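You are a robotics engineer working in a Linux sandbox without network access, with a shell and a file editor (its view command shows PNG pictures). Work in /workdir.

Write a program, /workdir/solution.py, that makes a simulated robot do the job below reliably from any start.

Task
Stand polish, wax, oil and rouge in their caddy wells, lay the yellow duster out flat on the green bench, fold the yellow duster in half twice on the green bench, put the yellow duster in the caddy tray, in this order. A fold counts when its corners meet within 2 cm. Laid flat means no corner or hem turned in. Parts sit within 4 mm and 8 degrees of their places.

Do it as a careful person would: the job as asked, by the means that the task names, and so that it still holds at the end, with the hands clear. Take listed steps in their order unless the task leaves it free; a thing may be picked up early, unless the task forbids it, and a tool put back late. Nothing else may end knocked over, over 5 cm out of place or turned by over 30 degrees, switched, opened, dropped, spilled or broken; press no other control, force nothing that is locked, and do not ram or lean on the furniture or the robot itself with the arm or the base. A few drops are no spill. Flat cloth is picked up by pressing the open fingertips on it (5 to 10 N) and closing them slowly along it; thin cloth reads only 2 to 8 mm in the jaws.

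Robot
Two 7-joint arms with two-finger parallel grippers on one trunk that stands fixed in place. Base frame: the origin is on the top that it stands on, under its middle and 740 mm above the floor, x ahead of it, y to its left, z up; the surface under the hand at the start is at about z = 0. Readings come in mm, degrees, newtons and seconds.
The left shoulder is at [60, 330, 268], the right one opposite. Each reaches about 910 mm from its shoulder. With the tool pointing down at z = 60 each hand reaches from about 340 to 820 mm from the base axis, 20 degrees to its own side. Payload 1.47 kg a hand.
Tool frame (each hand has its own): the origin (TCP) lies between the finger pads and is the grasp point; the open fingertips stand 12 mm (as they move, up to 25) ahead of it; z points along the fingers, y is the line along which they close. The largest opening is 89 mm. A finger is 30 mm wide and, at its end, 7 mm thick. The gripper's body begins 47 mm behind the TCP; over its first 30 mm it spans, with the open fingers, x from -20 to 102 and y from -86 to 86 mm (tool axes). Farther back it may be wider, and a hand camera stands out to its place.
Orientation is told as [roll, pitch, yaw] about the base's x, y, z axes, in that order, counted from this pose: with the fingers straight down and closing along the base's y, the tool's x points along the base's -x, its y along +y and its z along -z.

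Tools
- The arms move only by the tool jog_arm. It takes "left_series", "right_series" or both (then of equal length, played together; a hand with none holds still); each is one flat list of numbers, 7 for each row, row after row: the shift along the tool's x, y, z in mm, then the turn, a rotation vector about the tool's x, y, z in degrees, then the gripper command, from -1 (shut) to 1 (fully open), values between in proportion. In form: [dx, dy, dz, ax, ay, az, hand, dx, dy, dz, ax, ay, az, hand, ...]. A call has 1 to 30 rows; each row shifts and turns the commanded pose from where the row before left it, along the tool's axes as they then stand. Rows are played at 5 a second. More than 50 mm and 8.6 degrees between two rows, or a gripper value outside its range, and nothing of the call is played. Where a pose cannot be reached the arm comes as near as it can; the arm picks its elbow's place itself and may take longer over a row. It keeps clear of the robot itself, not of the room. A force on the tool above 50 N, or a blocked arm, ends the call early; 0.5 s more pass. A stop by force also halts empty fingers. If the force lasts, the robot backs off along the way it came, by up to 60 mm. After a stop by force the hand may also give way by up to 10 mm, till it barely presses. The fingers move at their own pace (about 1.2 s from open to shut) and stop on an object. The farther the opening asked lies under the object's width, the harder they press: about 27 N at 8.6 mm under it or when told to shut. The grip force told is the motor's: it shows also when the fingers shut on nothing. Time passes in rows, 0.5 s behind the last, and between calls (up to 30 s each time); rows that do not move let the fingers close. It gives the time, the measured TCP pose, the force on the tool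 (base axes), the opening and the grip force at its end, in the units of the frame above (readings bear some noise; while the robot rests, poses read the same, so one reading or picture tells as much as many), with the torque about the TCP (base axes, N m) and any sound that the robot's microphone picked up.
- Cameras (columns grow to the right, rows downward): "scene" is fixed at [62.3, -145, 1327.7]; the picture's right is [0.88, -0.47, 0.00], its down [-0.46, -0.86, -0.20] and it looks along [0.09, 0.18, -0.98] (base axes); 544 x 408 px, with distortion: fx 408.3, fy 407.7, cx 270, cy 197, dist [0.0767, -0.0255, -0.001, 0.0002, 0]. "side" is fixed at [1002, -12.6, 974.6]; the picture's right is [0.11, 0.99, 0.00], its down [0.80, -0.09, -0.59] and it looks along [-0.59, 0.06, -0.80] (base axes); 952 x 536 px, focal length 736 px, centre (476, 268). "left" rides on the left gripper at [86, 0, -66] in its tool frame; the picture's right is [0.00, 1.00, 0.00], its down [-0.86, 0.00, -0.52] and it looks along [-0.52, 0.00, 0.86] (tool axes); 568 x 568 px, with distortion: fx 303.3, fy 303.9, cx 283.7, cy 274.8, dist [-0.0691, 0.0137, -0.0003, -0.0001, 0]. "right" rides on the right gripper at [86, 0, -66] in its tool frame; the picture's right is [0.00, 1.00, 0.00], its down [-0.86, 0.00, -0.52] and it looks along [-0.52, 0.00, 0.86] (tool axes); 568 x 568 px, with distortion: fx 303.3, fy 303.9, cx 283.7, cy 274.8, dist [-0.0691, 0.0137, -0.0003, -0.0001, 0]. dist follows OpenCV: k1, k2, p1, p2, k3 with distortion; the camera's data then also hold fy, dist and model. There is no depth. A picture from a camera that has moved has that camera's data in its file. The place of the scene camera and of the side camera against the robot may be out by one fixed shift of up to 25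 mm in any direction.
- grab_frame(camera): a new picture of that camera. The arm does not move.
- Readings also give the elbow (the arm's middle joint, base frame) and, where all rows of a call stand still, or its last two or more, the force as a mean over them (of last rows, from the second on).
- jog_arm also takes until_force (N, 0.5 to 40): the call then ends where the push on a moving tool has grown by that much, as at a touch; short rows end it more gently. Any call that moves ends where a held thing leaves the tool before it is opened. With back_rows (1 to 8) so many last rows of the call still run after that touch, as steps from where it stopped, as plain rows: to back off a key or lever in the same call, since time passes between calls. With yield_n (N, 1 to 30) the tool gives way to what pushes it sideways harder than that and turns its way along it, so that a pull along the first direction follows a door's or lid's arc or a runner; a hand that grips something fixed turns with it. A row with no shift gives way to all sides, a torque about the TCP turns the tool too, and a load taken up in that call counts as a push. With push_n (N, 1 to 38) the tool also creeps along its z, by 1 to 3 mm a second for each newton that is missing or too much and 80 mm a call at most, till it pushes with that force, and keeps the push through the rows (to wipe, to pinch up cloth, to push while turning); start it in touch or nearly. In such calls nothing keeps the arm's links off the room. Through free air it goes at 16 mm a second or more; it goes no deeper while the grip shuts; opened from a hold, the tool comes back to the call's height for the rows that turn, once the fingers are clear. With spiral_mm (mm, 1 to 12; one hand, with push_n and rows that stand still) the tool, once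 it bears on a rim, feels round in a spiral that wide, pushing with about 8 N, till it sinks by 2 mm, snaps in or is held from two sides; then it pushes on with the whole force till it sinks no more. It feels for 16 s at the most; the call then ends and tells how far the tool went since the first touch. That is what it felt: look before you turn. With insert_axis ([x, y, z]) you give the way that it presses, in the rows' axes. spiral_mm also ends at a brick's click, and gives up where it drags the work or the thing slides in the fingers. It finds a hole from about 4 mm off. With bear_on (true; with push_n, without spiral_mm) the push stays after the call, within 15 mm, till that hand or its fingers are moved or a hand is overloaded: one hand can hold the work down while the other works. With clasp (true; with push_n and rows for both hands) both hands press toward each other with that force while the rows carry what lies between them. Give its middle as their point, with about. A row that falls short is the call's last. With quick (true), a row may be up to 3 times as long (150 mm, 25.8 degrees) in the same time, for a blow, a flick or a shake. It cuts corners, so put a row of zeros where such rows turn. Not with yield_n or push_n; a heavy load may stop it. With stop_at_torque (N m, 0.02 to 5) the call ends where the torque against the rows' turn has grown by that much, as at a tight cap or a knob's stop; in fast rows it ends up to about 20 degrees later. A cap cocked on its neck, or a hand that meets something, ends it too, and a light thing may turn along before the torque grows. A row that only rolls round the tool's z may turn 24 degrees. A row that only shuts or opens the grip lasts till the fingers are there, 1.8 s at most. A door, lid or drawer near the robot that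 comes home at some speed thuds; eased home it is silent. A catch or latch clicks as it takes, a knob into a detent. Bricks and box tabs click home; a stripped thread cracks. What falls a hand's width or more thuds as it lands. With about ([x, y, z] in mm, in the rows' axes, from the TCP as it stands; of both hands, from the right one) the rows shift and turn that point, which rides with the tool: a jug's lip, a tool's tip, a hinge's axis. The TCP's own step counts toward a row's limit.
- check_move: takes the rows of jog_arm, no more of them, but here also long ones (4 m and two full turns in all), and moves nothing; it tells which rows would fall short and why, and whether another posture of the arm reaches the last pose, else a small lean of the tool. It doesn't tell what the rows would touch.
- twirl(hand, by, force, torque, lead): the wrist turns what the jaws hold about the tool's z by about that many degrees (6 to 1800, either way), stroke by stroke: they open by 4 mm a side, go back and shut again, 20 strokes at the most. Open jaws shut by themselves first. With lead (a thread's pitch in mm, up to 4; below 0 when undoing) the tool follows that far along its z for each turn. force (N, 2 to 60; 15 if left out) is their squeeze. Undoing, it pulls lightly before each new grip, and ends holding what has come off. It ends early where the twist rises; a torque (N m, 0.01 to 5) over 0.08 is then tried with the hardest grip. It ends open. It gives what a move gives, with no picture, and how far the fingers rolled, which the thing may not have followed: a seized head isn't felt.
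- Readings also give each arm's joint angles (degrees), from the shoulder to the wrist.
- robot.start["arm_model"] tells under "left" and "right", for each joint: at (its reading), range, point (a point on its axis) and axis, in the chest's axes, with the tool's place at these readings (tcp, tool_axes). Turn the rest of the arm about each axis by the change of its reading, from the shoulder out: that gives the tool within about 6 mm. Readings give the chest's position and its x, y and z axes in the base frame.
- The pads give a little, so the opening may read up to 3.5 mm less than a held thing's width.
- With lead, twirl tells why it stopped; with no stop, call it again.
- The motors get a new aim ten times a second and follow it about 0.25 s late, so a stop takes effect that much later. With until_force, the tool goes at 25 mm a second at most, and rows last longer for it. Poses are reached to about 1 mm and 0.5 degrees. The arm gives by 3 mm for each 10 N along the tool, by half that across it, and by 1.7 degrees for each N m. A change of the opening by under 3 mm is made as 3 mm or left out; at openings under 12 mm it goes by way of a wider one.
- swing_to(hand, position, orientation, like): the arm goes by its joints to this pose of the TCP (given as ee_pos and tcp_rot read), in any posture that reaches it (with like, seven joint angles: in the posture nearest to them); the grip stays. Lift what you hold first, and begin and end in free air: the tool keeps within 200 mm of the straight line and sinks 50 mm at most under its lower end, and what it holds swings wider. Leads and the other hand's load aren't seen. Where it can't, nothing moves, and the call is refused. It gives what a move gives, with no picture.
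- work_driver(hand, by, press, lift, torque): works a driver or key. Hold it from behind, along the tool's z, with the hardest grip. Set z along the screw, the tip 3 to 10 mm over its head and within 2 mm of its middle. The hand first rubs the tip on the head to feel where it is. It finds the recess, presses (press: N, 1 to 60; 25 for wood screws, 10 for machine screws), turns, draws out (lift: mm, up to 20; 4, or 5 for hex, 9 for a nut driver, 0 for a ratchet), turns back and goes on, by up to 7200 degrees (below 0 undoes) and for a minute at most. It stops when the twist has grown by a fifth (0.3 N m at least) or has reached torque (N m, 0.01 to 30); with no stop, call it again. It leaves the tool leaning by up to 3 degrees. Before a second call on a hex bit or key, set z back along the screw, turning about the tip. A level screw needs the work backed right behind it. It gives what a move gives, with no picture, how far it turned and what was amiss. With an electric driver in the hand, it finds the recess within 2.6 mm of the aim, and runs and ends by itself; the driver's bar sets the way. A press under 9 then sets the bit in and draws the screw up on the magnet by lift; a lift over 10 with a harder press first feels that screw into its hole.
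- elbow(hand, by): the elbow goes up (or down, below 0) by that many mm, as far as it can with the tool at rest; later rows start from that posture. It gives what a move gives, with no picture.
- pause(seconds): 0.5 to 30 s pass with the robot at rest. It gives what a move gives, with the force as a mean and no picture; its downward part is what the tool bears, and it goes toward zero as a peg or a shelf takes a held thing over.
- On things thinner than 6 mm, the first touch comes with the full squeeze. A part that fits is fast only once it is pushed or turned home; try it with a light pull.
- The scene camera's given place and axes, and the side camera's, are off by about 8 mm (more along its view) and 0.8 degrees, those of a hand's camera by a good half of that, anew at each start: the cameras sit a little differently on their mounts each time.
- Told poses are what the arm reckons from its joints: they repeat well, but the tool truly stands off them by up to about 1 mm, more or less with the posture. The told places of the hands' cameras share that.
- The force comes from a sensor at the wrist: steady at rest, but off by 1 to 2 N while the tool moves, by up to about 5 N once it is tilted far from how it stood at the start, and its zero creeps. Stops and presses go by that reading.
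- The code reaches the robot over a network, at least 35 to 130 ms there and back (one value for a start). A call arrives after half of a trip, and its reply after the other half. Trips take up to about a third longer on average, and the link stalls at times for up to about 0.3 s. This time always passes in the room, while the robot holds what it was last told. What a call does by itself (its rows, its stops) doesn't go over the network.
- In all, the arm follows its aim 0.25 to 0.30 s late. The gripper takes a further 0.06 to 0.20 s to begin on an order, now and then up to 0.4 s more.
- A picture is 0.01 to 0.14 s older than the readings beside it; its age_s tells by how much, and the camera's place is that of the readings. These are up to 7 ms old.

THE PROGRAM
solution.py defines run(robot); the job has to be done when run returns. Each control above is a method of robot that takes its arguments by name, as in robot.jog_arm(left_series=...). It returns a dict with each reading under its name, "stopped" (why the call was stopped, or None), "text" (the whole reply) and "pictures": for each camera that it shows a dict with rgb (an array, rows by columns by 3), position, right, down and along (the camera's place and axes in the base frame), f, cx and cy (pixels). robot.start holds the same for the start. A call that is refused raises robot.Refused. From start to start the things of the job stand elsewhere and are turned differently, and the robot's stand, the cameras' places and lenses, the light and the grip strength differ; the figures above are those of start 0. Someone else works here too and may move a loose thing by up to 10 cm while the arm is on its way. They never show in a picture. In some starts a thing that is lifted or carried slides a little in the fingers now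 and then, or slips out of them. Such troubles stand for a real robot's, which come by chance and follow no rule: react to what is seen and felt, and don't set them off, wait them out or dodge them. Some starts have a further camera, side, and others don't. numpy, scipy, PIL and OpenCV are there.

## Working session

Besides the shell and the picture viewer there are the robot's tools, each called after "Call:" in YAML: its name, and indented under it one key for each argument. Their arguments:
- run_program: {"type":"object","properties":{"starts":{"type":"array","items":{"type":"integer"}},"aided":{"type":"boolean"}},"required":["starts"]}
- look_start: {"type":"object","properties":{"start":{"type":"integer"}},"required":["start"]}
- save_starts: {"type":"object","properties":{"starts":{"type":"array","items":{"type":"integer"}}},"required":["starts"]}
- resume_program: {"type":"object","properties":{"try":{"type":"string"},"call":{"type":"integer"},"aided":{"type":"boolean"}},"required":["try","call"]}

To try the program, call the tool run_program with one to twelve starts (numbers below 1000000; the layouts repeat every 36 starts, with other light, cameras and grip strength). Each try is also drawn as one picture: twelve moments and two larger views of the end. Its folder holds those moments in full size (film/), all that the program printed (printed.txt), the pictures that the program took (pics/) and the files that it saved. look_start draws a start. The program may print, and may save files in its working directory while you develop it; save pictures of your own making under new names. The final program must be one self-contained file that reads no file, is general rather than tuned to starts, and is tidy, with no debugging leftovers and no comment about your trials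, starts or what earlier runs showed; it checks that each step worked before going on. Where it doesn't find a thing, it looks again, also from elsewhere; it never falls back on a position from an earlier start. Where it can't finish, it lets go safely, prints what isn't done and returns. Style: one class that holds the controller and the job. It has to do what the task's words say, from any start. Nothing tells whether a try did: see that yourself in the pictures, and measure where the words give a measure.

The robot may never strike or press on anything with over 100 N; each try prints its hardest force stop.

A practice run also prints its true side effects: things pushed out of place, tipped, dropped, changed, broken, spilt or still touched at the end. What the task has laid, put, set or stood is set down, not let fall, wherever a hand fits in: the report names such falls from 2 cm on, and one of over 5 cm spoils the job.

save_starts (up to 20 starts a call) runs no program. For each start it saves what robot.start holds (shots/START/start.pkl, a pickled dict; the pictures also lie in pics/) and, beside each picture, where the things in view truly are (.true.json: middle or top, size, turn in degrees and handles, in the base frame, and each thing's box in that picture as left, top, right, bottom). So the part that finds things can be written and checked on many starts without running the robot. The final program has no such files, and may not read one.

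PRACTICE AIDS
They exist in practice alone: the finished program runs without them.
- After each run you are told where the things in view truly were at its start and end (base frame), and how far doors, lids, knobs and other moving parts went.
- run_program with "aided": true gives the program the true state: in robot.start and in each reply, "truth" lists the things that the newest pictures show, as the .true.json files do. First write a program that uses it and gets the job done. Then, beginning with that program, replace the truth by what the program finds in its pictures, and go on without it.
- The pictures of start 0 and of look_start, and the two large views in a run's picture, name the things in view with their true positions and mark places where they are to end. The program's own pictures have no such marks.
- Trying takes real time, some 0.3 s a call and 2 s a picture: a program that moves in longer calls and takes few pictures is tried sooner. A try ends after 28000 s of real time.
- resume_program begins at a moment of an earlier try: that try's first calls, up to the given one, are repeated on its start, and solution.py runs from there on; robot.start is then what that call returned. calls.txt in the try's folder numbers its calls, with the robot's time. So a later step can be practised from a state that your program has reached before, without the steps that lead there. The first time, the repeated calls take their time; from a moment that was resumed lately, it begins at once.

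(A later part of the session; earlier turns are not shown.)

```bash
cd /workdir; wc -l src/*; cat src/e_cloth.py
```

```text
    94 src/a_head.py
   200 src/b_motion.py
   143 src/c2_parts.py
   260 src/c_vision.py
   303 src/d_parts.py
    33 src/dev.py
   555 src/e_cloth.py
     5 src/f_run.py
    27 src/x1.py
    42 src/x2.py
    89 src/x3.py
    30 src/x4.py
    28 src/x5.py
    11 src/x6.py
    34 src/x7.py
    12 src/x8.py
    28 src/xb.py
    24 src/xn.py
     8 src/xo.py
    17 src/xr.py
     1 src/xs.py
  1944 total
    # ---------------------------------------------------------------- handling cloth

    def measure_bench(self):
        """Find the bench's far edge, the board's edge, and the place for the duster between them."""
        self.mark("bench")
        self.move({hand: [self.park(hand)] for hand in HANDS})
        self.scene_brink = self.bench_edges(self.picture("scene"))[0]
        self.brink, self.board_edge = self.bench_edges(self.look_from([400, 20, 560], [400, -80, 0], 180))
        self.spot = np.array([self.brink - 14, self.board_edge - 35]) - DUSTER / 2
        self.note("bench", self.brink, self.board_edge, self.scene_brink)

    def look_at_duster(self):
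        """A picture from above and the duster's outline in it; it looks from elsewhere if need be."""
        x, y = self.spot
        for eye, target in (([x - 15, y + 100], [x - 15, y]), ([x, self.caddy[1] - 40], [x, self.caddy[1] - 40]),
                            ([x - 60, y + 60], [x - 100, y - 200])):
            view = self.look_from([*eye, 560], [*target, 0], 180)
            ring = self.outline(view)
            if ring is not None and ring[:, 1].mean() < target[1] + 260:
                self.straighten("right")
                return view, ring
        self.rounds -= 15
        raise Hitch("the duster is nowhere to be seen")

    def floor_at(self, place):
        local = (place - self.caddy[:2]) @ rot([0, 0, self.caddy[2]])[:2, :2]
        return CADDY_FLOOR if np.all(np.abs(local) < CADDY_HALF) else 0.0

    def can_pinch(self, hand, place, yaw, width):
        point = np.array([*place, FINGERTIP + 2 + self.floor_at(place)])
        fingers = place + np.outer([-1, 1], across(toward(yaw))) * (width / 2 + 4)
        spread = 15 * abs(toward(yaw)[1]) + 6
        astride = fingers[:, 1].min() - spread < self.board_edge < fingers[:, 1].max() + spread
        return (self.can_reach(hand, point, tool(yaw)) and abs(self.roll_at(hand, point, tool(yaw))) < 165
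                and fingers[:, 0].max() < self.brink - 2 and not astride
                and self.clearance(point, tool(yaw), width, self.obstacles(self.poses)) > 8)

    def press(self, grips, width, push):
        """Press the fingertips on the cloth; grips are (place, yaw)."""
        floor = {hand: self.floor_at(place) for hand, (place, _) in grips.items()}
        self.move({hand: [(self.off_wall(hand, [*place, 130 + 3 * floor[hand]], tool(yaw)), tool(yaw), width)]
                   for hand, (place, yaw) in grips.items()})
        for hand in grips:
            self.straighten(hand)
        self.move({hand: [([*place, floor[hand] + 68],), ([*place, floor[hand] + 48],)] for hand, (place, _) in grips.items()})
        self.move({hand: [([*place, floor[hand] + fingertip(width) + 5],)] for hand, (place, _) in grips.items()}, step=4, until_force=6)
        self.move({hand: [(None, None, None, 3)] for hand in grips}, push_n=push)

    def pinch(self, grips, width):
        """Press the open fingertips on the cloth, shut them and lift a little."""
        self.press(grips, width, 9)
        if self.move({hand: [(None, None, 0, 6), (None, None, None, 3)] for hand in grips}, push_n=9):
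            self.move({hand: [(None, None, 0, 5)] for hand in grips}, push_n=9)
        self.note("pinched", [(hand, self.pos(hand), self.force(hand), self.opening(hand)) for hand in grips])
        self.check_hold(grips)
        self.move({hand: [(self.pos(hand) + 35 * UP,)] for hand in grips}, yield_n=30)
        self.note("lifted", [self.opening(hand) for hand in grips])
        self.check_hold(grips)

    def lift_off(self, hands):
        self.move({hand: [([*self.pos(hand)[:2], 90],)] for hand in hands}, yield_n=30)

    def check_hold(self, hands):
        for hand in hands:
            if not self.has_cloth(hand):
                raise Hitch(f"the {hand} hand has no proper hold of the duster")

    def let_go(self):
        """Set down whatever cloth the hands have, well on the bench, and take them up."""
        holding = [hand for hand in HANDS if self.has_cloth(hand)]
        self.grip.update({hand: 2.0 for hand in HANDS if self.grip[hand] == 0 and hand not in holding})
        if holding:
            middle = np.mean([self.pos(hand) for hand in holding], 0)
            shift = np.array([min(420 - middle[0], 0), 0, 0]) * (middle[2] > 80 or self.overboard)
            heights = [330] * self.overboard + [min(middle[2], 150)]
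            self.move({hand: [(self.off_wall(hand, [*(self.pos(hand) + shift)[:2], z], self.ori(hand)),) for z in heights] for hand in holding})
            self.move({hand: [([*self.pos(hand)[:2], FINGERTIP + 16],)] for hand in holding}, step=5, until_force=5)
        self.overboard = False
        self.grip.update({hand: max(self.grip[hand], 2.0) for hand in HANDS})
        self.move({hand: [(None, None, 50, 4)] for hand in HANDS}, yield_n=30)
        self.move({hand: [(self.off_wall(hand, [*self.pos(hand)[:2], max(self.pos(hand)[2], 170)], self.ori(hand)),)] for hand in HANDS},
                  yield_n=30)
        for hand in HANDS:
            self.untangle(hand)

    def carry(self, stages, twist, tilt=0, step=25.0):
        """Move the hands as the ends of a bar.

        A stage is (middle, heading from the right hand to the left, gap, lean toward +x, opening, rows);
        twist is each hand's yaw against the bar, and tilt swings its fingertips toward its camera.
        """
        paths = {hand: [] for hand in twist}
        for stage in stages:
            middle, angle, gap, lean, width, rows = (*stage, None, None, None)[:6]
            for hand in twist:
                point = middle + np.r_[toward(angle), 0] * SIDE_OF[hand] * gap / 2
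                paths[hand].append((point, tool(angle + twist[hand], (lean or 0, 0)) @ rot([0, tilt, 0]), width, rows))
        self.move(paths, step=step)

    def bar(self):
        span = self.pos("left") - self.pos("right")
        return (self.pos("left") + self.pos("right")) / 2, (heading(span) + 90) % 360 - 90, np.linalg.norm(span)

    def swing_bar(self, middle, angle, gap, twist):
        """Take the hands to another place and heading without their coming nearer to each other."""
        start, turn, _ = self.bar()
        stages = []
        for share in np.linspace(0, 1, 2 + int(abs(angle - turn) // 20))[1:]:
            point, now = start + share * (middle - start), turn + share * (angle - turn)
            for hand in HANDS:
                end = point + np.r_[toward(now), 0] * SIDE_OF[hand] * gap / 2
                point += self.off_wall(hand, end, tool(now + twist[hand])) - end
            stages.append((point, now, gap))
        self.carry(stages, twist, step=35)

    # ---------------------------------------------------------------- laying it flat

    @staticmethod
    def corner_grip(ring, tip, partner, width, least=14):
        """The place nearest to a tip where both fingers, closing across the line to the partner, stand on cloth."""
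        along, contour = unit(partner - tip), ring.astype(np.float32)

        def cost(offset):
            fingers = tip + offset[0] * along + np.outer(offset[1] + np.array([-1, 1]) * (width / 2 + 3), across(along))
            depth = min(cv2.pointPolygonTest(contour, tuple(map(float, finger)), True) for finger in fingers)
            return offset[0] + 0.7 * abs(offset[1]) + 3 * max(4 - depth, 0)

        ahead, aside = min(((ahead, aside) for ahead in range(least, 58, 4) for aside in range(-42, 43, 2)), key=cost)
        return tip + ahead * along + aside * across(along)

    def twist_for(self, places, width):
        """Yaws against the bar with which both hands can pinch at these places and swing it level, or None."""
        span = places["left"] - places["right"]
        angle = (heading(span) + 90) % 360 - 90
        for twists, least in (((180, 0), 150), ((0, 0), 190), ((180, 180), 190), ((0, 180), 270)):
            twist = dict(zip(HANDS, twists))
            rolls = [[self.roll_at(hand, np.array([*place, 100]), tool(turn + twist[hand]))
                      for place, turn in ((places[hand], angle), (self.spot + [0, 150 * SIDE_OF[hand]], 90))] for hand in HANDS]
            if np.linalg.norm(span) > least and np.abs(np.diff(rolls)).max() < 160 and all(
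                    self.can_pinch(hand, places[hand], angle + twist[hand], width) for hand in HANDS):
                return twist
        return None

    def best_pair(self, ring, tips, tried, width):
        """Where to pinch the two tips most likely to be the ends of one hem, and the twist; or None."""
        pairs = []
        for left in tips:
            for right in tips:
                span = left["place"] - right["place"]
                chord, slant = np.linalg.norm(span), abs((heading(span) + 90) % 360 - 180)
                if chord < 185 or slant > (105 if chord > 280 and span[0] > 0 else 72):
                    continue
                steps = (left["index"] - right["index"]) % len(ring)
                way = 2.0 * min(steps, len(ring) - steps)
                straight = np.exp(-(((way - chord) / 30) ** 2))
                stale = sum(np.linalg.norm(tip["place"] - place) < 60 for tip in (left, right) for place in tried)
                worth = (left["odds"] + right["odds"] + straight * (0.5 + 1.5 * np.exp(-(((way - DUSTER) / 12) ** 2)))
                         - 0.9 * (chord > DUSTER + 20) - 0.3 * stale - 0.002 * slant + self.rng.uniform(0, 0.2))
                pairs.append((worth, left["place"], right["place"]))
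        self.note("tips", [(t["place"], round(t["odds"], 2)) for t in tips])
        for worth, left, right in sorted(pairs, key=lambda pair: -pair[0]):
            places = {"left": self.corner_grip(ring, left, right, width), "right": self.corner_grip(ring, right, left, width)}
            twist = self.twist_for(places, width)
            if twist:
                self.note("pair", worth, places, twist, "width", width)
                return places, twist
        return None

    def draw_out(self, ring, tips):
        """Hang the duster from one place and trail it across the bench."""
        x, y = self.spot
        grips = [(tip["place"] + unit(sum(tip["edges"])) * (BITE / 2 + 4), heading(sum(tip["edges"])) % 180 + 90)
                 for tip in sorted(tips, key=lambda tip: -tip["odds"] - self.rng.uniform(0, 0.3))]
        grips += [(point + unit(ring.mean(0) - point) * 40, yaw) for point in self.rng.permutation(ring)[:30] for yaw in (180, 90, 270)]
        hands = HANDS[::-1] if ring[:, 1].mean() < self.board_edge - 50 else HANDS
        hand, place, yaw = next(((hand, *grip) for grip in grips for hand in hands if self.can_pinch(hand, *grip, BITE)), (None,) * 3)
        if hand is None:
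            raise Hitch("no part of the duster can be reached")
        self.note("draw out", hand, place)
        self.move({other: [self.park(other)] for other in HANDS if other != hand})
        self.pinch({hand: (place, yaw)}, BITE)
        start, end = ([x - 20, -300], [x - 20, y + 140]) if hand == "right" else ([x - 20, y + 160], [x - 20, y - 120])
        self.go(hand, (self.off_wall(hand, [*place, 200], tool(yaw)),), ([*start, 470], tool(180)), step=35)
        self.check_hold([hand])
        self.go(hand, ([*np.add(start, end) / 2, 200],), ([*end, FINGERTIP + 10],), (None, None, BITE + 10, 4), ([*end, 150],), step=25)

    def hang_taut(self, places, twist, width):
        """Pinch the duster at both places, lift it and stretch it; returns the gap between the hands."""
        angle = heading(places["left"] - places["right"])
        self.pinch({hand: (places[hand], angle + twist[hand]) for hand in HANDS}, width)
        self.swing_bar(np.array([self.spot[0] - 30, self.spot[1], 370]), 90, max(self.bar()[2] - 10, 150), twist)
        self.check_hold(HANDS)
        gap = self.bar()[2]
        self.move({hand: [(self.pos(hand) + [0, SIDE_OF[hand] * max(380 - gap, 2) / 2, 0],)] for hand in HANDS}, step=5, until_force=2.5)
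        self.check_hold(HANDS)
        return self.bar()[2] - 6

    def lay_outward(self, gap, twist, over=False):
        """Trail the hanging duster away from the robot; returns where the hands let go.

        With over they do so beyond the bench's edge, where the pinched rim falls open, or as near to
        it as leaves enough on the bench to hold the rest.
        """
        y = max(self.spot[1], gap / 2 - 252)
        start, end = (self.spot[0] - 165, self.brink + 22) if over else (self.spot[0] - 195, self.brink - 80)
        self.carry([([start, y, 350], 90, gap, -35), ([start, y, 345], 90, gap, -35, None, 4), ([start + 105, y, 290], 90, gap, -15),
                    ([end - 70, y, 75], 90, gap, 15)], twist)
        self.check_hold(HANDS)
        if over:
            self.mark("trail")
            hem = self.near_hem(self.picture("scene"), self.scene_brink - 440, self.scene_brink, y)
            end -= np.clip(SAFE_LENGTH - (self.scene_brink - hem), 0, 90)
        self.note("stretched", gap, "over", over, [self.opening(h) for h in HANDS], "end", end - self.brink)
        self.carry([([end, y, 38], 90, gap, 15)], twist)
        self.carry([([end + 18, y, 40], 90, gap, 15, 36, 4), ([end + 18, y, 40], 90, gap, 15, None, 2),
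                    ([end + 30, y, 80], 90, gap, 15), ([end, y, 150], 90, gap, 15)], twist)
        return [np.array([end + 15, y + side * (gap / 2 + 15)]) for side in (1, -1)]

    def by_hem(self, ring, width, last):
        """Lift a duster that lies roughly square by its near or its left hem and lay it anew; returns which, or None.

        What is turned in falls out if it hangs free, so the fuller hem is taken, and rather not the same twice.
        """
        corners, _, wavy = self.quadrangle(ring)
        if wavy > 50 or self.cover(ring) < 0.45:
            return None
        corners = np.roll(corners, -np.argmax((corners + np.roll(corners, -1, 0))[:, 1]), 0)
        blunt = np.linalg.norm(ring[:, None] - corners, axis=2).min(0)
        hems = {"left": [0, 1], "near": [1, 2]}
        length = {name: np.linalg.norm(np.subtract(*corners[ends])) for name, ends in hems.items()}
        worth = {name: length[name] - 2 * blunt[ends].sum() - 25 * last[-2:].count(name) + self.rng.uniform(0, 15) for name, ends in hems.items()}
        name = max(hems, key=worth.get)
        places = {hand: self.corner_grip(ring, *corners[hems[name]][::SIDE_OF[hand]], width, 44 if length[name] > 270 else 14) for hand in HANDS}
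        twist = self.twist_for(places, width)
        if not twist:
            return None
        self.note("pair", name, places, twist, "width", width, length, worth)
< truncated lines 260-324 >
...r(ring))
                stuck = len(covers) > 5 and max(covers[-5:]) < min(max(covers[:-5]) + 0.04, 0.75)
                width = self.rng.choice([BITE, BITE + 8])
                hems.append(None if stuck else self.by_hem(ring, width, hems))
                if hems[-1]:
                    continue
                tips = self.tips(view, ring)
                pair = None if stuck or ring[:, 1].mean() > self.board_edge else self.best_pair(ring, tips, tried, width)
                if pair:
                    tried += pair[0].values()
                    tried = 2 * self.lay_outward(self.hang_taut(*pair, width), pair[1])
                else:
                    tried, covers = [], []
                    self.draw_out(ring, tips)
            except Hitch as hitch:
                self.note("HITCH", hitch)
                self.persist(self.let_go)
        raise Hitch("the duster would not lie flat")

    # ---------------------------------------------------------------- folding it

    @staticmethod
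    def midline(corners, direction):
        """Ends of the outline's middle line that runs most nearly along direction: (left, right)."""
        middles = (corners + np.roll(corners, -1, 0)) / 2
        k = np.argmax((middles - np.roll(middles, 2, 0)) @ direction)
        return middles[k], middles[k - 2]

    def lay_folded(self, y, gap, twist, hang, tilt=0):
        """Let down beyond the bench's edge what hangs so far below the hands, draw it in and let go.

        The edge strokes the layers together, where landing end on would turn their hems under.
        """
        out, end = self.brink + 26, self.brink - hang - 7
        self.check_hold(twist)
        self.overboard = True
        self.carry([([out, y, hang + 22], 90, gap, 16), ([out, y, hang + 22], 90, gap, 16, None, 4)], twist, tilt)
        self.snap("side", "hung")
        self.carry([([out, y, 80], 90, gap, 18), ([out - 60, y, 55], 90, gap, 18), ([end, y, 38], 90, gap, 20)], twist, tilt)
        self.check_hold(twist)
        self.overboard = False
        self.carry([([end - 10, y, 40], 90, gap, 20, 40, 4), ([end - 10, y, 40], 90, gap, 20, None, 2),
                    ([end - 10, y, 75], 90, gap, 20), ([end - 10, y, 130], 90, gap, 20)], twist, tilt)
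        return np.array([end + 0.4 * hang, y])

    def ring_at(self, place, height, distance):
        """A picture of the folded duster from above, and its outline."""
        view = self.look_from([place[0] - 20, place[1], height + distance], [*place, height], 180)
        ring = self.outline(view, height)
        if ring is None:
            raise Hitch("the duster is not where it was laid")
        return view, ring

    def check_fold(self, place, folds, loose, floor=0.0):
        """Look at the folded duster, whose loose corners lie toward these headings; returns its outline's corners.

        Layers that miss one another make the outline too large or blunt; a ridge or a corner turned in casts shade.
        """
        height = floor + 4 * folds
        view, ring = self.ring_at(place, height, (440, 330)[folds - 1])
        corners, _, wavy = self.quadrangle(ring)
        excess = np.sort(np.linalg.norm(corners - np.roll(corners, 1, 0), axis=1)) - DUSTER / np.array([2, 2, folds, folds])
        stacks = [corners[np.argmax(corners @ toward(angle))] for angle in loose]
        blunt = max(np.linalg.norm(ring - stack, axis=1).min() for stack in stacks)
        shade = max(self.roughness(view, ring, height, 3 + 4 * folds, stack) for stack in stacks)
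        ridge = self.roughness(view, ring, height, 6 + 5 * folds)
        self.note("folded", corners, "excess", excess, "blunt", blunt, "wavy", wavy, "rough", shade, "ridge", ridge)
        self.judge(max(-8 * folds - excess.min(), excess.max() - 13, excess[:2].max() - 11, blunt - 8.5, wavy - 14,
                       3 * (shade - 3.5 - 1.1 * folds), 3 * (ridge - 2.5 - 2.5 * folds)), "the duster's corners do not meet")
        return corners

    def fold_once(self, corners):
        """Lift the duster by its middle line, so that its halves hang together, and lay it down."""
        ends = self.midline(corners, toward(90))
        line, twist = unit(ends[0] - ends[1]), {"left": 180, "right": 0}
        self.pinch({hand: (end - SIDE_OF[hand] * 14 * line, heading(line) + twist[hand]) for hand, end in zip(HANDS, ends)}, 52)
        middle, angle, gap = self.bar()
        self.carry([([*middle[:2], 200], angle, gap)], twist)
        place = self.lay_folded(self.spot[1], gap, twist, 178)
        self.mark("fold1")
        return self.check_fold(place, 1, (45, -45))

    def turn_strip(self, corners):
        """Turn the strip to the left and slide it until one end reaches over the bench's edge; returns its near corners."""
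        near, far = self.midline(corners, toward(90))
        half = np.linalg.norm(near - far) / 2 - 1
        goal = np.array([self.brink + OVERHANG - half, self.board_edge - 115])
        for _ in range(3):
            line = unit(near - far)
            middle, angle = near - half * line, heading(line) % 360
            if abs(angle - 180) < 2.5 and np.all(np.abs(middle - goal) < [5, 20]):
                return sorted(corners, key=lambda corner: corner[0])[:2]
            push = int(self.rng.choice([6, 9]))
            self.note("push", push)
            self.press({hand: (middle + (12 + 105 * SIDE_OF[hand]) * line, angle) for hand in HANDS}, 80, push)
            turns = np.linspace(angle, 180, 2 + int(abs(180 - angle) // 8))[1:]
            centres = np.linspace(middle, [goal[0] - 25, middle[1]], len(turns) + 1)[1:] if len(turns) > 3 else [middle] * len(turns)
            self.move({hand: [([*(centre + (12 + 105 * SIDE_OF[hand]) * toward(turn)), self.pos(hand)[2]], tool(turn))
                              for centre, turn in (*zip(centres, turns), (goal, 180), (goal, 180))] for hand in HANDS}, step=11, push_n=push)
            self.persist(self.lift_off, HANDS)
            self.move({"right": [([480, -300, 200],)], "left": [([*self.pos("left")[:2], 200],)]})
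            self.mark("turned")
            view, ring = self.ring_at(goal, 4, 440)
            corners = self.quadrangle(ring)[0]
            rough = self.roughness(view, np.minimum(ring, [self.brink - 10, np.inf]), 4, 7)
            self.note("turned", corners, "rough", rough)
            self.judge(3 * (rough - 5.6), "the duster's layers have slid on each other")
            near, far = self.midline(corners, toward(180))
        raise Hitch("the folded duster would not slide to the bench's edge")

    @staticmethod
    def sideways(hand, roll, tilt=63):
        """The tool pointing toward the other hand's side; roll turns its jaws over toward the robot."""
        return rot([0, 0, -15 * SIDE_OF[hand]]) @ tool(180 - SIDE_OF[hand] * roll, (0, -SIDE_OF[hand] * tilt))

    def take_corners(self, edges, layers):
        """Take overhanging corners by their faces, the lower finger coming up from beneath; edges are their y."""
        def at(hand, out, inset, height, width, roll):
            """The pose by the lower fingertip."""
            side, axes = SIDE_OF[hand], self.sideways(hand, roll)
            return [self.brink + out, edges[hand] - side * inset, height] + axes @ [0, side * width / 2, -fingertip(width)], axes, width

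        self.move({hand: [at(hand, 30, -30, 110, OPEN, 0), at(hand, 34, -14, 20, OPEN, -20)] for hand in edges})
        for hand in edges:
            self.straighten(hand)
        for out in (20, 25):
            scoop = (34, -14, -56, OPEN, -20), (out, 40, -56, OPEN, -20), (out, 40, -28, 70, -20), (out + 1, 36, 0, 40, 0)
            if not self.move({hand: [(*at(hand, *stage), 1) for stage in scoop] for hand in edges}, step=10, until_force=12):
                break
            self.note("SCOOP", out, self.now["stopped"])
            self.move({hand: [(self.pos(hand) + [20, 20 * SIDE_OF[hand], -10],), at(hand, 40, -30, -40, OPEN, -20)] for hand in edges}, step=10, yield_n=10)
        else:
            raise Hitch("a hand met something at the bench's edge")
        self.snap("left", "under")
        self.move({hand: [(*at(hand, out + 1, 36, 0, 0, 0), 5), (None, None, None, 3)] for hand in edges})
        self.note("pinched", [(hand, self.pos(hand), self.force(hand), self.opening(hand)) for hand in edges])
        self.snap("left", "clamped")
        self.check_hold(edges)
        uneven = max(abs(self.opening(hand) - np.polyval(LAYERS, layers)) for hand in edges)
        self.judge(2 * (uneven - 0.5), "the jaws do not hold the duster's layers evenly")

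    def fold_again(self, corners):
        """Take the strip's far corners and lay them on its near ones."""
        near = dict(zip(HANDS, sorted(self.turn_strip(corners), key=lambda corner: -corner[1])))
        line = -across(unit(near["left"] - near["right"]))
        self.take_corners({hand: (near[hand] + DUSTER * line)[1] for hand in HANDS}, 2)
        starts = {hand: self.pos(hand) + FINGERTIP * self.ori(hand)[:, 2] for hand in HANDS}
        short, arch, rolls = self.f2()

        def at(hand, share, farther=0.0):
            """The pose at a share of the arch that the corner describes."""
            span = 2 * (starts[hand][:2] - near[hand]) @ line - DUSTER - short
            axes = self.sideways(hand, np.interp(share, (0, 0.05, 0.2, 0.45, 0.8, 1), rolls), np.interp(share, (0.1, 0.8), (63, 35)))
            height = np.interp(share, (0, 0.05, 0.2, 0.53, 1), arch[hand == "right"])
            inward = np.interp(share, (0, 0.5), (1, 4))
            tip = starts[hand] - np.r_[(share * span + farther) * line + SIDE_OF[hand] * inward * across(line), -height]
            return tip - FINGERTIP * axes[:, 2], axes

        self.move({hand: [at(hand, share) for share in (0.05, 0.1, 0.2, 0.3, 0.4, 0.53)] for hand in HANDS}, step=18)
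        self.snap("side", "over")
        self.move({hand: [at(hand, share) for share in (0.6, 0.7)] for hand in HANDS}, step=18)
        x, y = np.mean(list(near.values()), 0)
        self.mark("nearly")
        slid = np.clip(x - self.near_hem(self.picture(), x - 60, x + 20, y), 0, 35)
        self.note("slid", slid)
        self.move({hand: [at(hand, share, slid) for share in (0.8, 0.9, 1)] for hand in HANDS}, step=18)
        self.check_hold(HANDS)
        self.snap("side", "laid")
        self.mark("laid")
        hem = self.near_hem(self.picture(), x - 70, x + 20, y)
        self.grip.update(dict.fromkeys(HANDS, 2.0))
        self.move({hand: [(self.pos(hand) + [-0.8 * out, 0.6 * SIDE_OF[hand] * out, up], self.sideways(hand, roll, 35), 24, rows)
                          for out, up, roll, rows in ((8, 0, 108, 4), (8, 0, 108, 2), (32, 14, 100, 4), (45, 60, 90, 3), (30, 170, 60, 4))] for hand in HANDS})
        self.mark("fold2")
        corners = self.check_fold([hem + DUSTER / 4, y], 2, [135])
        self.note("lower half", np.sort(corners[:, 0])[2:].mean() - hem)
        self.judge(abs(np.sort(corners[:, 0])[2:].mean() - hem - DUSTER / 2) - 11, "the second fold is not in the middle")
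        return corners

    # ---------------------------------------------------------------- putting it in the tray

    def slide_out(self, corners):
        """Turn the folded duster and slide it until its loose hems reach over the bench's edge; returns y of its four corners."""
        middle = corners.mean(0)
        diagonal = corners[np.argmax(corners @ toward(135))] - middle
        half = np.linalg.norm(diagonal) / np.sqrt(2)
        self.press({"left": (middle, 135 + heading(diagonal))}, 80, 6)
        goal = np.array([self.brink + OVERHANG - half, self.board_edge - 150, self.pos("left")[2]])
        self.go("left", ([middle[0] + 40, *goal[1:]], tool(180), None, 14), (goal, None, None, 10), (None, None, None, 2), push_n=6)
        self.persist(self.lift_off, ["left"])
        self.snap("left", "slid")
        return goal[1] + half

    def stow(self, corners):
        """Take the folded duster by its four corners and lay it in the tray."""
        self.persist(self.survey)
        self.take_corners({"left": self.slide_out(corners)}, 4)
        way, middle = toward(311 + self.caddy[2]), self.on_caddy(self.caddy, TRAY)[:2]
        tilt = rot([0, 28, 0])

        def at(x, y, height, lean):
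            """The pose by the fingertips over the tray, with the duster's diagonal hanging from them."""
            axes = tool(heading(way) + 90, -lean * way) @ tilt
            return self.on_caddy(self.caddy, TRAY + [x, y], CADDY_FLOOR + height) - FINGERTIP * axes[:, 2], axes

        point = self.pos("left")
        self.go("left", (point + [-10, -10, 50],), ([*(point[:2] - 80), 260], tool(110) @ tilt), (point * [0, 1, 0] + [500, 0, 310], tool(80) @ tilt),
                at(-55, 55, 275, 0), at(-78, 64, 250, 0), (None, None, None, 3), step=25)
        self.snap("side", "hung")
        self.snap("left", "hung")
        self.go("left", at(-100, 83, 222, 5), at(-95, 78, 199, 8), at(-26, 8, 102, 15), at(34, -55, 18, 22), step=15)
        self.check_hold(["left"])
        self.snap("left", "laid")
        point = self.pos("left")
        self.grip["left"] = 2.0
        self.go("left", (point + [*(10 * way), 3], None, 28, 4), (None, None, None, 2), (point + [*(25 * way), 40],), (point + [*(35 * way), 120],), step=15)
        self.mark("stowed")
        corners = self.check_fold(middle, 2, [-45], CADDY_FLOOR)
        if np.any(np.abs((corners - middle) @ rot([0, 0, self.caddy[2]])[:2, :2]) > TRAY_HALF + 4):
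            raise Hitch("the duster is not within the tray")

    # ---------------------------------------------------------------- the job

    def see_to_duster(self):
        """Spread, fold and stow the duster, beginning anew whenever a step comes out badly."""
        self.persist(self.measure_bench)
        while True:
            corners = self.quadrangle(self.spread())[0]
            self.untidy = False
            self.note("FLAT")
            try:
                return self.stow(self.fold_again(self.fold_once(corners)))
            except Hitch as hitch:
                self.note("CYCLE HITCH", hitch)
                self.persist(self.let_go)

    def work(self):
        """Do the job; returns what is left undone."""
        undone = []
        try:
            self.persist(self.fill_wells)
            self.see_to_duster()
            if self.untidy:
                undone.append("the duster is in the tray, but its corners may not meet")
        except Hitch as hitch:
            undone.append(f"the duster is not folded in the tray: {hitch}")
        try:
            self.persist(self.let_go)
            poses = self.persist(self.find_parts, PARTS)
            undone += [f"the {name} is not in its well" for name in PARTS if not self.in_well(name, poses.get(name))]
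            self.move({hand: [self.park(hand)] for hand in HANDS})
        except Hitch as hitch:
            undone.append(f"the parts could not be checked: {hitch}")
        return undone
```

```bash
cd /workdir; for s in 95 96 97 98 100 102 105 106; do echo == $s; awk '/turned \[\[/{p=1} p{print} /CYCLE HITCH/{p=0}' runs/064_start$s/log.txt | cut -c1-260; done
```

```text
== 95
[279 609s 1896r] TRUE turned [[295, 86, 1], [298, 88, 8], [615, 89, -21], [612, 88, -21]] 10.0 50.0 max 320.8
[279 609s 1896r] turned [[294.7, -78.0], [611.3, -77.9], [605.0, 91.0], [294.1, 87.8]] rough 3.799999952316284
[282 621s 1925r] snap under [[295, 86, 1], [298, 88, 8], [627, 87, 21], [625, 86, 18]] 21.0 0.5
[283 623s 1939r] pinched [['left', [623.8, 71.7, 14.6], [0.5, -4.0, 2.4], 3.1], ['right', [624.4, -60.1, 13.6], [0.2, 1.9, 3.2], 3.1]]
[284 623s 1941r] snap clamped [[295, 86, 1], [298, 88, 8], [627, 86, 23], [625, 85, 20]] 23.0 0.5
[284 623s 1941r] F2 [24, [[0, 32, 68, 104, 17], [0, 28, 56, 84, 17]], [0, 25, 80, 120, 122, 108]]
[286 628s 1979r] snap over [[295, 86, 1], [298, 88, 8], [471, 77, 131], [469, 73, 132]] 132.0 0.3
[288 630s 1991r] TRUE nearly [[295, 87, 1], [298, 88, 8], [422, 73, 107], [420, 69, 107]] 107.0 30.0 max 166.0
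[288 630s 1991r] slid 3.0
[290 632s 2010r] snap laid [[296, 94, 1], [299, 94, 9], [331, 70, 54], [329, 66, 53]] 54.0 0.3
[291 632s 2012r] TRUE laid [[296, 94, 1], [299, 94, 9], [331, 70, 54], [329, 66, 53]] 54.0 26.0 max 67.9
[295 641s 2040r] TRUE fold2 [[295, 94, 1], [297, 94, 9], [302, 90, 8], [305, 86, 15]] 21.0 26.0 max 19.0
[295 641s 2040r] folded [[252.8, -64.8], [409.9, -104.5], [454.5, 60.1], [294.8, 93.7]] excess [-2.9, -1.8, -1.1, 5.6] blunt 1.9 wavy 2.6 rough 4.0 ridge 12.699999809265137
[295 641s 2040r] HITCH ignored the duster's corners do not meet
[295 641s 2040r] lower half 159.8
[301 651s 2057r] caddy [398.4, 349.3, -0.0] [4.2, 1.0, -4.5, -0.5, 0.2, 0.3] 82.2
[309 667s 2130r] snap slid [[617, 50, -15], [624, 48, -8], [623, 41, -3], [624, 36, 7]] 20.0 0.3
[313 680s 2159r] snap under [[623, 46, 17], [625, 43, 21], [623, 38, 19], [622, 32, 24]] 24.0 0.3
[314 682s 2170r] pinched [['left', [624.3, 33.6, 14.4], [0.9, -2.1, 3.5], 5.9]]
[315 682s 2172r] snap clamped [[625, 47, 19], [626, 47, 20], [625, 40, 18], [624, 38, 19]] 20.0 0.3
[315 682s 2172r] CYCLE HITCH the jaws do not hold the duster's layers evenly
== 96
[249 548s 1656r] TRUE turned [[621, 82, -16], [624, 85, -12], [294, 89, 8], [295, 84, 5]] 9.0 51.0 max 330.6
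[249 548s 1657r] turned [[290.7, -79.0], [610.2, -81.9], [614.6, 85.2], [293.0, 88.9]] rough 2.9000000953674316
[252 559s 1685r] snap under [[626, 80, 18], [626, 81, 20], [294, 89, 8], [295, 84, 5]] 20.0 0.5
[253 562s 1697r] pinched [['left', [625.1, 67.7, 13.5], [0.7, -3.2, 2.0], 3.0], ['right', [624.8, -66.4, 13.7], [0.1, 2.7, 3.5], 2.7]]
[254 562s 1699r] snap clamped [[627, 80, 19], [627, 81, 21], [294, 89, 8], [295, 84, 5]] 21.0 0.5
[254 562s 1699r] F2 [24, [[0, 32, 68, 104, 17], [0, 28, 56, 84, 17]], [0, 25, 80, 120, 122, 108]]
[256 566s 1733r] snap over [[466, 70, 131], [470, 74, 130], [291, 87, 8], [292, 83, 5]] 131.0 0.3
[258 568s 1742r] TRUE nearly [[415, 67, 105], [418, 72, 104], [291, 87, 8], [292, 83, 5]] 105.0 31.0 max 160.6
[258 568s 1742r] slid 0.0
[260 570s 1757r] snap laid [[325, 65, 53], [327, 71, 52], [287, 88, 8], [288, 83, 5]] 53.0 0.3
[261 570s 1759r] TRUE laid [[325, 65, 53], [327, 71, 52], [287, 88, 8], [288, 83, 5]] 53.0 27.0 max 63.2
[265 578s 1785r] TRUE fold2 [[297, 88, 8], [296, 89, 6], [287, 88, 3], [288, 84, 1]] 19.0 27.0 max 12.1
[265 578s 1785r] folded [[288.3, -80.8], [451.9, -78.2], [453.0, 93.3], [288.2, 89.5]] excess [-1.4, -0.1, 5.2, 6.5] blunt 4.5 wavy 3.6 rough 3.799999952316284 ridge 3.200000047683716
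[265 578s 1785r] lower half 164.6
[271 589s 1804r] caddy [399.9, 350.9, 0.2] [1.5, 3.3, 5.4, 0.5, 0.4, -0.0] 85.1
[278 604s 1860r] AGAIN lift_off stopped in row 2 (left hand): the held thing left the tool; the commanded pose is now the measured one
[280 605s 1863r] snap slid [[623, 41, 4], [624, 43, 2], [622, 52, 0], [618, 51, -1]] 18.0 0.3
[284 617s 1888r] snap under [[620, 37, 24], [620, 39, 23], [618, 47, 22], [615, 49, 19]] 24.0 0.3
[285 620s 1899r] pinched [['left', [624.9, 34.9, 13.8], [0.8, -1.2, 3.3], 6.5]]
[286 620s 1900r] snap clamped [[623, 41, 19], [623, 42, 18], [620, 49, 20], [617, 50, 18]] 20.0 0.3
[286 620s 1900r] CYCLE HITCH the jaws do not hold the duster's layers evenly
== 97
[237 562s 1723r] TRUE turned [[294, 85, 1], [623, 78, -14], [625, 84, -13], [296, 87, 2]] 7.0 51.0 max 331.3
[237 562s 1723r] turned [[292.0, -78.6], [622.4, -83.3], [616.7, 85.4], [293.6, 84.9]] rough 3.0999999046325684
[240 574s 1750r] snap under [[294, 85, 1], [625, 75, 18], [627, 81, 23], [296, 87, 2]] 23.0 0.5
[241 577s 1764r] pinched [['left', [624.8, 65.0, 14.8], [0.2, -1.3, 7.7], 3.2], ['right', [624.6, -65.0, 15.3], [0.0, 2.9, 4.6], 2.8]]
[242 577s 1766r] snap clamped [[294, 85, 1], [626, 75, 19], [628, 80, 23], [296, 87, 2]] 23.0 0.5
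[242 577s 1766r] F2 [24, [[0, 32, 68, 104, 17], [0, 28, 56, 84, 17]], [0, 25, 80, 120, 122, 108]]
[244 582s 1803r] snap over [[293, 84, 1], [466, 64, 129], [470, 72, 131], [294, 86, 2]] 131.0 0.3
[246 583s 1814r] TRUE nearly [[293, 84, 1], [415, 62, 106], [419, 69, 109], [294, 86, 2]] 109.0 31.0 max 166.6
[246 583s 1814r] slid 1.0
[248 585s 1829r] snap laid [[287, 88, 1], [328, 60, 52], [330, 68, 56], [289, 90, 2]] 56.0 0.3
[249 585s 1832r] TRUE laid [[287, 88, 1], [328, 60, 52], [330, 68, 56], [289, 90, 2]] 56.0 26.0 max 72.6
[253 594s 1857r] TRUE fold2 [[285, 85, 1], [298, 81, 7], [296, 87, 5], [287, 87, 2]] 19.0 26.0 max 14.9
[253 594s 1858r] folded [[278.2, -78.0], [443.6, -84.0], [451.4, 88.7], [285.6, 88.8]] excess [0.5, 0.8, 1.9, 7.9] blunt 5.2 wavy 5.2 rough 6.5 ridge 8.199999809265137
[253 594s 1858r] HITCH ignored the duster's corners do not meet
[253 594s 1858r] lower half 165.7
[259 604s 1877r] caddy [400.1, 351.7, -0.0] [-1.0, -1.9, -7.1, 0.5, -0.4, -0.2] 83.2
[267 621s 1938r] snap slid [[612, 52, -13], [617, 38, 2], [620, 40, -5], [615, 49, -12]] 18.0 0.3
[271 634s 1967r] snap under [[617, 49, 19], [616, 36, 18], [621, 39, 17], [620, 48, 20]] 20.0 0.3
[272 637s 1980r] pinched [['left', [624.2, 33.9, 16.4], [-0.1, -0.5, 9.3], 4.8]]
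[273 637s 1982r] snap clamped [[619, 49, 22], [617, 37, 19], [622, 39, 19], [621, 47, 23]] 23.0 0.3
[276 646s 2053r] snap hung [[369, 430, 295], [365, 430, 282], [361, 425, 288], [367, 430, 294]] 295.0 0.1
[277 646s 2055r] snap hung [[369, 430, 295], [365, 430, 282], [361, 425, 288], [367, 430, 294]] 295.0 0.1
[279 652s 2102r] snap laid [[490, 304, 62], [484, 307, 51], [481, 300, 57], [488, 303, 62]] 62.0 0.3
[282 660s 2126r] TRUE stowed [[514, 278, 15], [498, 292, 23], [498, 281, 23], [513, 279, 17]] 36.0 28.0 max 22.7
[282 660s 2126r] folded [[349.1, 275.4], [514.5, 280.3], [519.5, 443.5], [341.2, 448.0]] excess [-1.8, 0.5, 7.7, 13.3] blunt 2.5 wavy 3.8 rough 4.800000190734863 ridge 13.399999618530273
[282 660s 2126r] CYCLE HITCH the duster's corners do not meet
== 98
[265 606s 1709r] TRUE turned [[290, 84, 2], [613, 83, -16], [624, 89, -9], [296, 83, 8]] 8.0 51.0 max 334.2
[265 606s 1709r] turned [[291.0, -82.4], [613.4, -79.1], [616.7, 87.7], [291.0, 84.1]] rough 2.9000000953674316
[268 620s 1741r] snap under [[290, 84, 2], [620, 85, 19], [622, 86, 24], [296, 83, 8]] 24.0 0.5
[269 622s 1753r] pinched [['left', [622.8, 65.7, 15.7], [-0.9, -3.3, 5.9], 2.9], ['right', [622.6, -65.1, 13.7], [-0.6, 2.8, 2.9], 2.9]]
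[270 622s 1755r] snap clamped [[290, 84, 2], [621, 83, 23], [623, 85, 26], [296, 83, 8]] 26.0 0.5
[270 622s 1755r] F2 [24, [[0, 32, 68, 104, 17], [0, 28, 56, 84, 17]], [0, 25, 80, 120, 122, 108]]
[272 627s 1788r] snap over [[290, 84, 2], [469, 71, 132], [471, 75, 132], [296, 83, 8]] 132.0 0.3
[274 629s 1799r] TRUE nearly [[291, 85, 3], [420, 68, 110], [422, 72, 110], [297, 84, 8]] 110.0 30.0 max 169.6
[274 629s 1799r] slid 2.0
[276 631s 1815r] snap laid [[289, 89, 3], [326, 65, 57], [328, 70, 57], [293, 87, 8]] 57.0 0.2
[277 631s 1817r] TRUE laid [[289, 89, 3], [326, 65, 57], [328, 70, 57], [293, 87, 8]] 57.0 25.0 max 69.7
[281 640s 1843r] TRUE fold2 [[289, 89, 3], [301, 86, 16], [298, 92, 8], [293, 87, 8]] 31.0 26.0 max 17.9
[281 640s 1844r] folded [[259.7, -74.5], [420.9, -102.6], [446.7, 73.5], [291.6, 93.1]] excess [-8.6, -1.4, 5.5, 13.0] blunt 6.2 wavy 6.8 rough 2.700000047683716 ridge 10.5
[281 640s 1844r] HITCH ignored the duster's corners do not meet
[281 640s 1844r] lower half 159.8
[287 650s 1860r] caddy [393.4, 343.3, 0.1] [-1.1, -1.1, 0.3, -0.0, 0.4, -0.0] 87.6
[294 667s 1929r] snap slid [[613, 50, -12], [623, 34, 8], [622, 42, -4], [618, 44, -2]] 28.0 0.2
[297 678s 1954r] snap under [[616, 47, 19], [619, 30, 26], [622, 39, 20], [616, 42, 21]] 28.0 0.2
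[298 680s 1966r] pinched [['left', [622.4, 33.5, 13.5], [0.3, -1.4, 3.7], 6.7]]
[299 680s 1968r] snap clamped [[617, 48, 19], [623, 37, 18], [623, 40, 18], [617, 44, 19]] 26.0 0.2
[299 680s 1968r] CYCLE HITCH the jaws do not hold the duster's layers evenly
== 100
[169 379s 869r] TRUE turned [[286, 83, 1], [292, 83, 7], [625, 85, -8], [620, 81, -7]] 18.0 51.0 max 339.1
[169 379s 869r] turned [[289.7, -82.4], [609.3, -82.4], [617.7, 83.4], [288.0, 81.4]] rough 6.400000095367432
[169 379s 869r] CYCLE HITCH the duster's layers have slid on each other
[286 655s 2129r] TRUE turned [[621, 82, -19], [622, 85, -4], [288, 84, 3], [294, 85, 1]] 9.0 51.0 max 334.1
[286 655s 2129r] turned [[291.8, -81.9], [620.6, -82.5], [613.3, 85.1], [286.2, 82.3]] rough 3.5
[289 667s 2158r] snap under [[629, 80, 15], [621, 79, 23], [288, 84, 3], [294, 85, 1]] 23.0 0.5
[290 670s 2168r] pinched [['left', [623.8, 76.3, 14.9], [0.1, -2.3, 5.9], 2.8], ['right', [624.3, -54.6, 14.4], [1.1, -0.3, 9.2], 2.8]]
[291 670s 2170r] snap clamped [[629, 80, 17], [623, 82, 19], [288, 85, 3], [295, 85, 1]] 26.0 0.5
[291 670s 2170r] F2 [24, [[0, 32, 68, 104, 17], [0, 28, 56, 84, 17]], [0, 25, 80, 120, 122, 108]]
[293 674s 2202r] snap over [[456, 63, 129], [463, 70, 123], [288, 84, 3], [294, 85, 1]] 129.0 0.3
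[295 676s 2213r] TRUE nearly [[404, 58, 103], [411, 65, 98], [288, 84, 3], [294, 85, 1]] 103.0 32.0 max 156.6
[295 676s 2213r] slid 0.0
[297 678s 2228r] snap laid [[315, 50, 51], [320, 59, 46], [284, 86, 3], [290, 86, 1]] 56.0 0.3
[298 678s 2230r] TRUE laid [[315, 50, 51], [320, 59, 46], [284, 86, 3], [290, 86, 1]] 56.0 27.0 max 67.5
[302 686s 2255r] TRUE fold2 [[286, 74, 14], [288, 78, 5], [283, 89, 3], [289, 89, 1]] 17.0 28.0 max 20.1
[302 686s 2255r] folded [[283.2, -87.6], [446.2, -83.0], [453.2, 87.1], [281.9, 85.6]] excess [-1.9, 5.2, 6.3, 8.2] blunt 2.3 wavy 9.8 rough 2.299999952316284 ridge 3.4000000953674316
[302 686s 2255r] lower half 165.7
[308 696s 2275r] caddy [400.8, 348.7, 0.0] [-2.6, -2.6, 5.9, 0.1, 0.3, 0.1] 80.0
[316 713s 2337r] snap slid [[614, 48, 10], [615, 47, -1], [623, 52, -11], [617, 45, -18]] 17.0 0.3
[320 725s 2362r] snap under [[611, 45, 23], [615, 44, 19], [625, 49, 20], [625, 43, 16]] 23.0 0.3
[321 728s 2373r] pinched [['left', [624.5, 36.1, 13.8], [0.6, -0.6, 5.1], 6.0]]
[322 728s 2375r] snap clamped [[614, 49, 20], [617, 47, 18], [627, 51, 20], [627, 45, 16]] 20.0 0.3
[322 728s 2375r] CYCLE HITCH the jaws do not hold the duster's layers evenly
== 102
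[363 832s 2529r] TRUE turned [[616, 86, -29], [624, 88, -13], [294, 87, 7], [297, 86, 3]] 10.0 51.0 max 330.6
[363 832s 2529r] turned [[298.2, -78.9], [599.9, -77.3], [613.1, 87.4], [293.1, 87.9]] rough 4.0
[366 844s 2558r] snap under [[631, 82, 12], [628, 84, 16], [294, 87, 7], [297, 86, 3]] 22.0 0.5
[367 846s 2568r] pinched [['left', [624.2, 81.9, 15.3], [-1.2, -1.9, 7.1], 3.0], ['right', [624.9, -52.3, 15.0], [-1.3, 1.9, 4.5], 3.0]]
[368 846s 2570r] snap clamped [[630, 83, 16], [629, 86, 18], [294, 87, 7], [297, 86, 3]] 26.0 0.5
[368 846s 2570r] F2 [24, [[0, 32, 68, 104, 17], [0, 28, 56, 84, 17]], [0, 25, 80, 120, 122, 108]]
[370 851s 2603r] snap over [[462, 66, 129], [466, 73, 126], [294, 87, 7], [297, 86, 2]] 129.0 0.3
[372 853s 2613r] TRUE nearly [[411, 62, 103], [416, 68, 101], [294, 87, 7], [297, 86, 2]] 103.0 32.0 max 155.8
[372 853s 2613r] slid 0.0
[374 855s 2626r] snap laid [[325, 56, 50], [328, 63, 48], [294, 87, 7], [297, 86, 2]] 60.0 0.3
[375 855s 2629r] TRUE laid [[325, 56, 50], [328, 63, 48], [294, 87, 7], [297, 86, 2]] 60.0 27.0 max 63.2
[379 864s 2649r] TRUE fold2 [[297, 74, 18], [298, 80, 10], [293, 87, 6], [297, 86, 1]] 18.0 27.0 max 20.8
[379 864s 2649r] folded [[298.1, -86.4], [460.1, -77.6], [462.4, 93.6], [294.0, 86.0]] excess [-2.8, 3.5, 6.2, 7.4] blunt 1.1 wavy 5.8 rough 2.299999952316284 ridge 3.0999999046325684
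[379 864s 2649r] lower half 165.6
[385 874s 2667r] caddy [401.0, 350.9, -0.1] [-2.7, -3.5, 6.7, -0.3, -0.0, 0.3] 85.0
[393 891s 2725r] snap slid [[617, 50, 12], [620, 49, 5], [626, 53, -5], [623, 50, -9]] 16.0 0.3
[397 904s 2750r] snap under [[613, 48, 24], [618, 46, 20], [624, 49, 18], [624, 46, 16]] 24.0 0.3
[398 907s 2760r] pinched [['left', [626.5, 35.9, 16.1], [0.1, -1.2, 7.1], 4.8]]
[399 907s 2762r] snap clamped [[616, 50, 24], [621, 48, 22], [626, 50, 22], [627, 46, 19]] 24.0 0.3
[402 916s 2812r] snap hung [[375, 436, 291], [371, 431, 292], [369, 428, 297], [365, 423, 296]] 297.0 0.1
[403 916s 2813r] snap hung [[375, 436, 291], [371, 431, 292], [369, 428, 297], [365, 423, 296]] 297.0 0.1
[405 922s 2840r] snap laid [[495, 311, 57], [491, 307, 57], [490, 302, 61], [486, 297, 60]] 61.0 0.2
[408 930s 2858r] TRUE stowed [[513, 295, 26], [512, 290, 24], [516, 277, 21], [514, 274, 16]] 33.0 27.0 max 23.3
[408 930s 2858r] folded [[358.0, 274.4], [515.0, 275.0], [517.8, 443.3], [343.6, 444.2]] excess [-8.0, 3.4, 5.4, 9.2] blunt 3.0 wavy 11.5 rough 7.199999809265137 ridge 6.0
[408 930s 2858r] CYCLE HITCH the duster's corners do not meet
== 105
[262 606s 1770r] TRUE turned [[617, 86, -18], [611, 86, -23], [291, 86, 1], [296, 85, 3]] 8.0 51.0 max 326.6
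[262 606s 1770r] turned [[292.5, -80.2], [607.2, -79.3], [603.4, 89.5], [291.8, 86.4]] rough 3.0999999046325684
[265 619s 1797r] snap under [[625, 84, 20], [624, 86, 19], [291, 86, 1], [296, 85, 3]] 20.0 0.5
[266 621s 1809r] pinched [['left', [623.3, 70.1, 14.6], [-0.6, -4.4, 6.9], 3.2], ['right', [623.1, -62.4, 13.7], [0.0, 2.8, 3.1], 3.2]]
[267 621s 1811r] snap clamped [[626, 83, 22], [625, 84, 21], [291, 86, 1], [296, 85, 3]] 22.0 0.5
[267 621s 1811r] F2 [24, [[0, 32, 68, 104, 17], [0, 28, 56, 84, 17]], [0, 25, 80, 120, 122, 108]]
[269 626s 1843r] snap over [[469, 74, 130], [467, 72, 133], [291, 86, 1], [296, 85, 3]] 133.0 0.3
[271 628s 1853r] TRUE nearly [[419, 71, 106], [417, 68, 108], [291, 87, 1], [296, 85, 3]] 108.0 30.0 max 166.4
[271 628s 1853r] slid 0.0
[273 630s 1867r] snap laid [[328, 68, 54], [327, 65, 55], [296, 93, 1], [300, 91, 3]] 55.0 0.3
[274 630s 1868r] TRUE laid [[328, 68, 53], [327, 65, 55], [296, 93, 1], [300, 91, 3]] 55.0 26.0 max 68.3
[278 638s 1894r] TRUE fold2 [[299, 95, 5], [309, 86, 27], [296, 98, 1], [300, 96, 3]] 27.0 26.0 max 31.4
[278 638s 1894r] folded [[420.3, -99.7], [458.6, 67.3], [296.8, 96.8], [260.9, -64.8]] excess [-1.8, -0.5, 0.6, 6.4] blunt 2.7 wavy 3.4 rough 4.099999904632568 ridge 8.600000381469727
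[278 638s 1894r] CYCLE HITCH the duster's corners do not meet
== 106
[353 807s 2522r] TRUE turned [[612, 85, -27], [622, 84, -5], [293, 88, 7], [295, 87, 1]] 9.0 52.0 max 329.2
[353 807s 2522r] turned [[295.5, -77.9], [607.5, -78.4], [620.3, 85.7], [292.9, 88.9]] rough 2.799999952316284
[356 819s 2552r] snap under [[628, 84, 15], [622, 80, 20], [293, 88, 7], [295, 87, 1]] 24.0 0.5
[357 822s 2565r] pinched [['left', [625.7, 77.1, 14.8], [-0.4, -2.1, 4.0], 2.6], ['right', [625.7, -55.3, 15.4], [-0.7, 1.1, 5.9], 2.6]]
[358 822s 2568r] snap clamped [[628, 83, 17], [624, 84, 18], [293, 88, 7], [295, 87, 1]] 25.0 0.5
[358 822s 2568r] F2 [24, [[0, 32, 68, 104, 17], [0, 28, 56, 84, 17]], [0, 25, 80, 120, 122, 108]]
[360 827s 2600r] snap over [[464, 70, 128], [469, 75, 122], [292, 88, 8], [295, 87, 1]] 128.0 0.3
[362 828s 2611r] TRUE nearly [[415, 66, 104], [420, 71, 100], [292, 88, 8], [295, 87, 1]] 104.0 32.0 max 160.3
[362 828s 2611r] slid 2.0
[364 830s 2626r] snap laid [[323, 62, 49], [326, 68, 45], [290, 89, 8], [293, 88, 1]] 57.0 0.3
[365 830s 2628r] TRUE laid [[323, 62, 49], [326, 68, 45], [290, 89, 8], [293, 88, 1]] 57.0 26.0 max 62.3
[369 839s 2652r] TRUE fold2 [[296, 79, 21], [298, 82, 10], [290, 89, 5], [292, 88, 1]] 21.0 26.0 max 22.3
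[369 839s 2652r] folded [[292.6, -79.4], [455.8, -77.1], [457.8, 94.1], [292.3, 87.9]] excess [-1.8, 0.6, 2.3, 6.2] blunt 0.5 wavy 3.5 rough 2.4000000953674316 ridge 3.200000047683716
[369 839s 2652r] lower half 165.6
[375 849s 2670r] caddy [394.3, 350.6, -0.4] [-3.7, -1.2, -2.5, -0.0, 0.3, 0.0] 86.0
[381 864s 2719r] AGAIN lift_off stopped in row 2 (left hand): the held thing left the tool; the commanded pose is now the measured one
[383 865s 2722r] snap slid [[621, 47, 14], [621, 47, 1], [624, 54, -9], [610, 49, -18]] 18.0 0.3
[387 878s 2746r] snap under [[616, 43, 29], [620, 45, 18], [625, 51, 18], [609, 33, 8]] 29.0 0.3
[388 880s 2754r] pinched [['left', [626.3, 36.5, 14.1], [0.8, -1.5, 2.2], 5.9]]
[389 880s 2757r] snap clamped [[619, 50, 22], [621, 50, 20], [626, 53, 20], [610, 35, 9]] 22.0 0.3
[389 880s 2757r] CYCLE HITCH the jaws do not hold the duster's layers evenly
```

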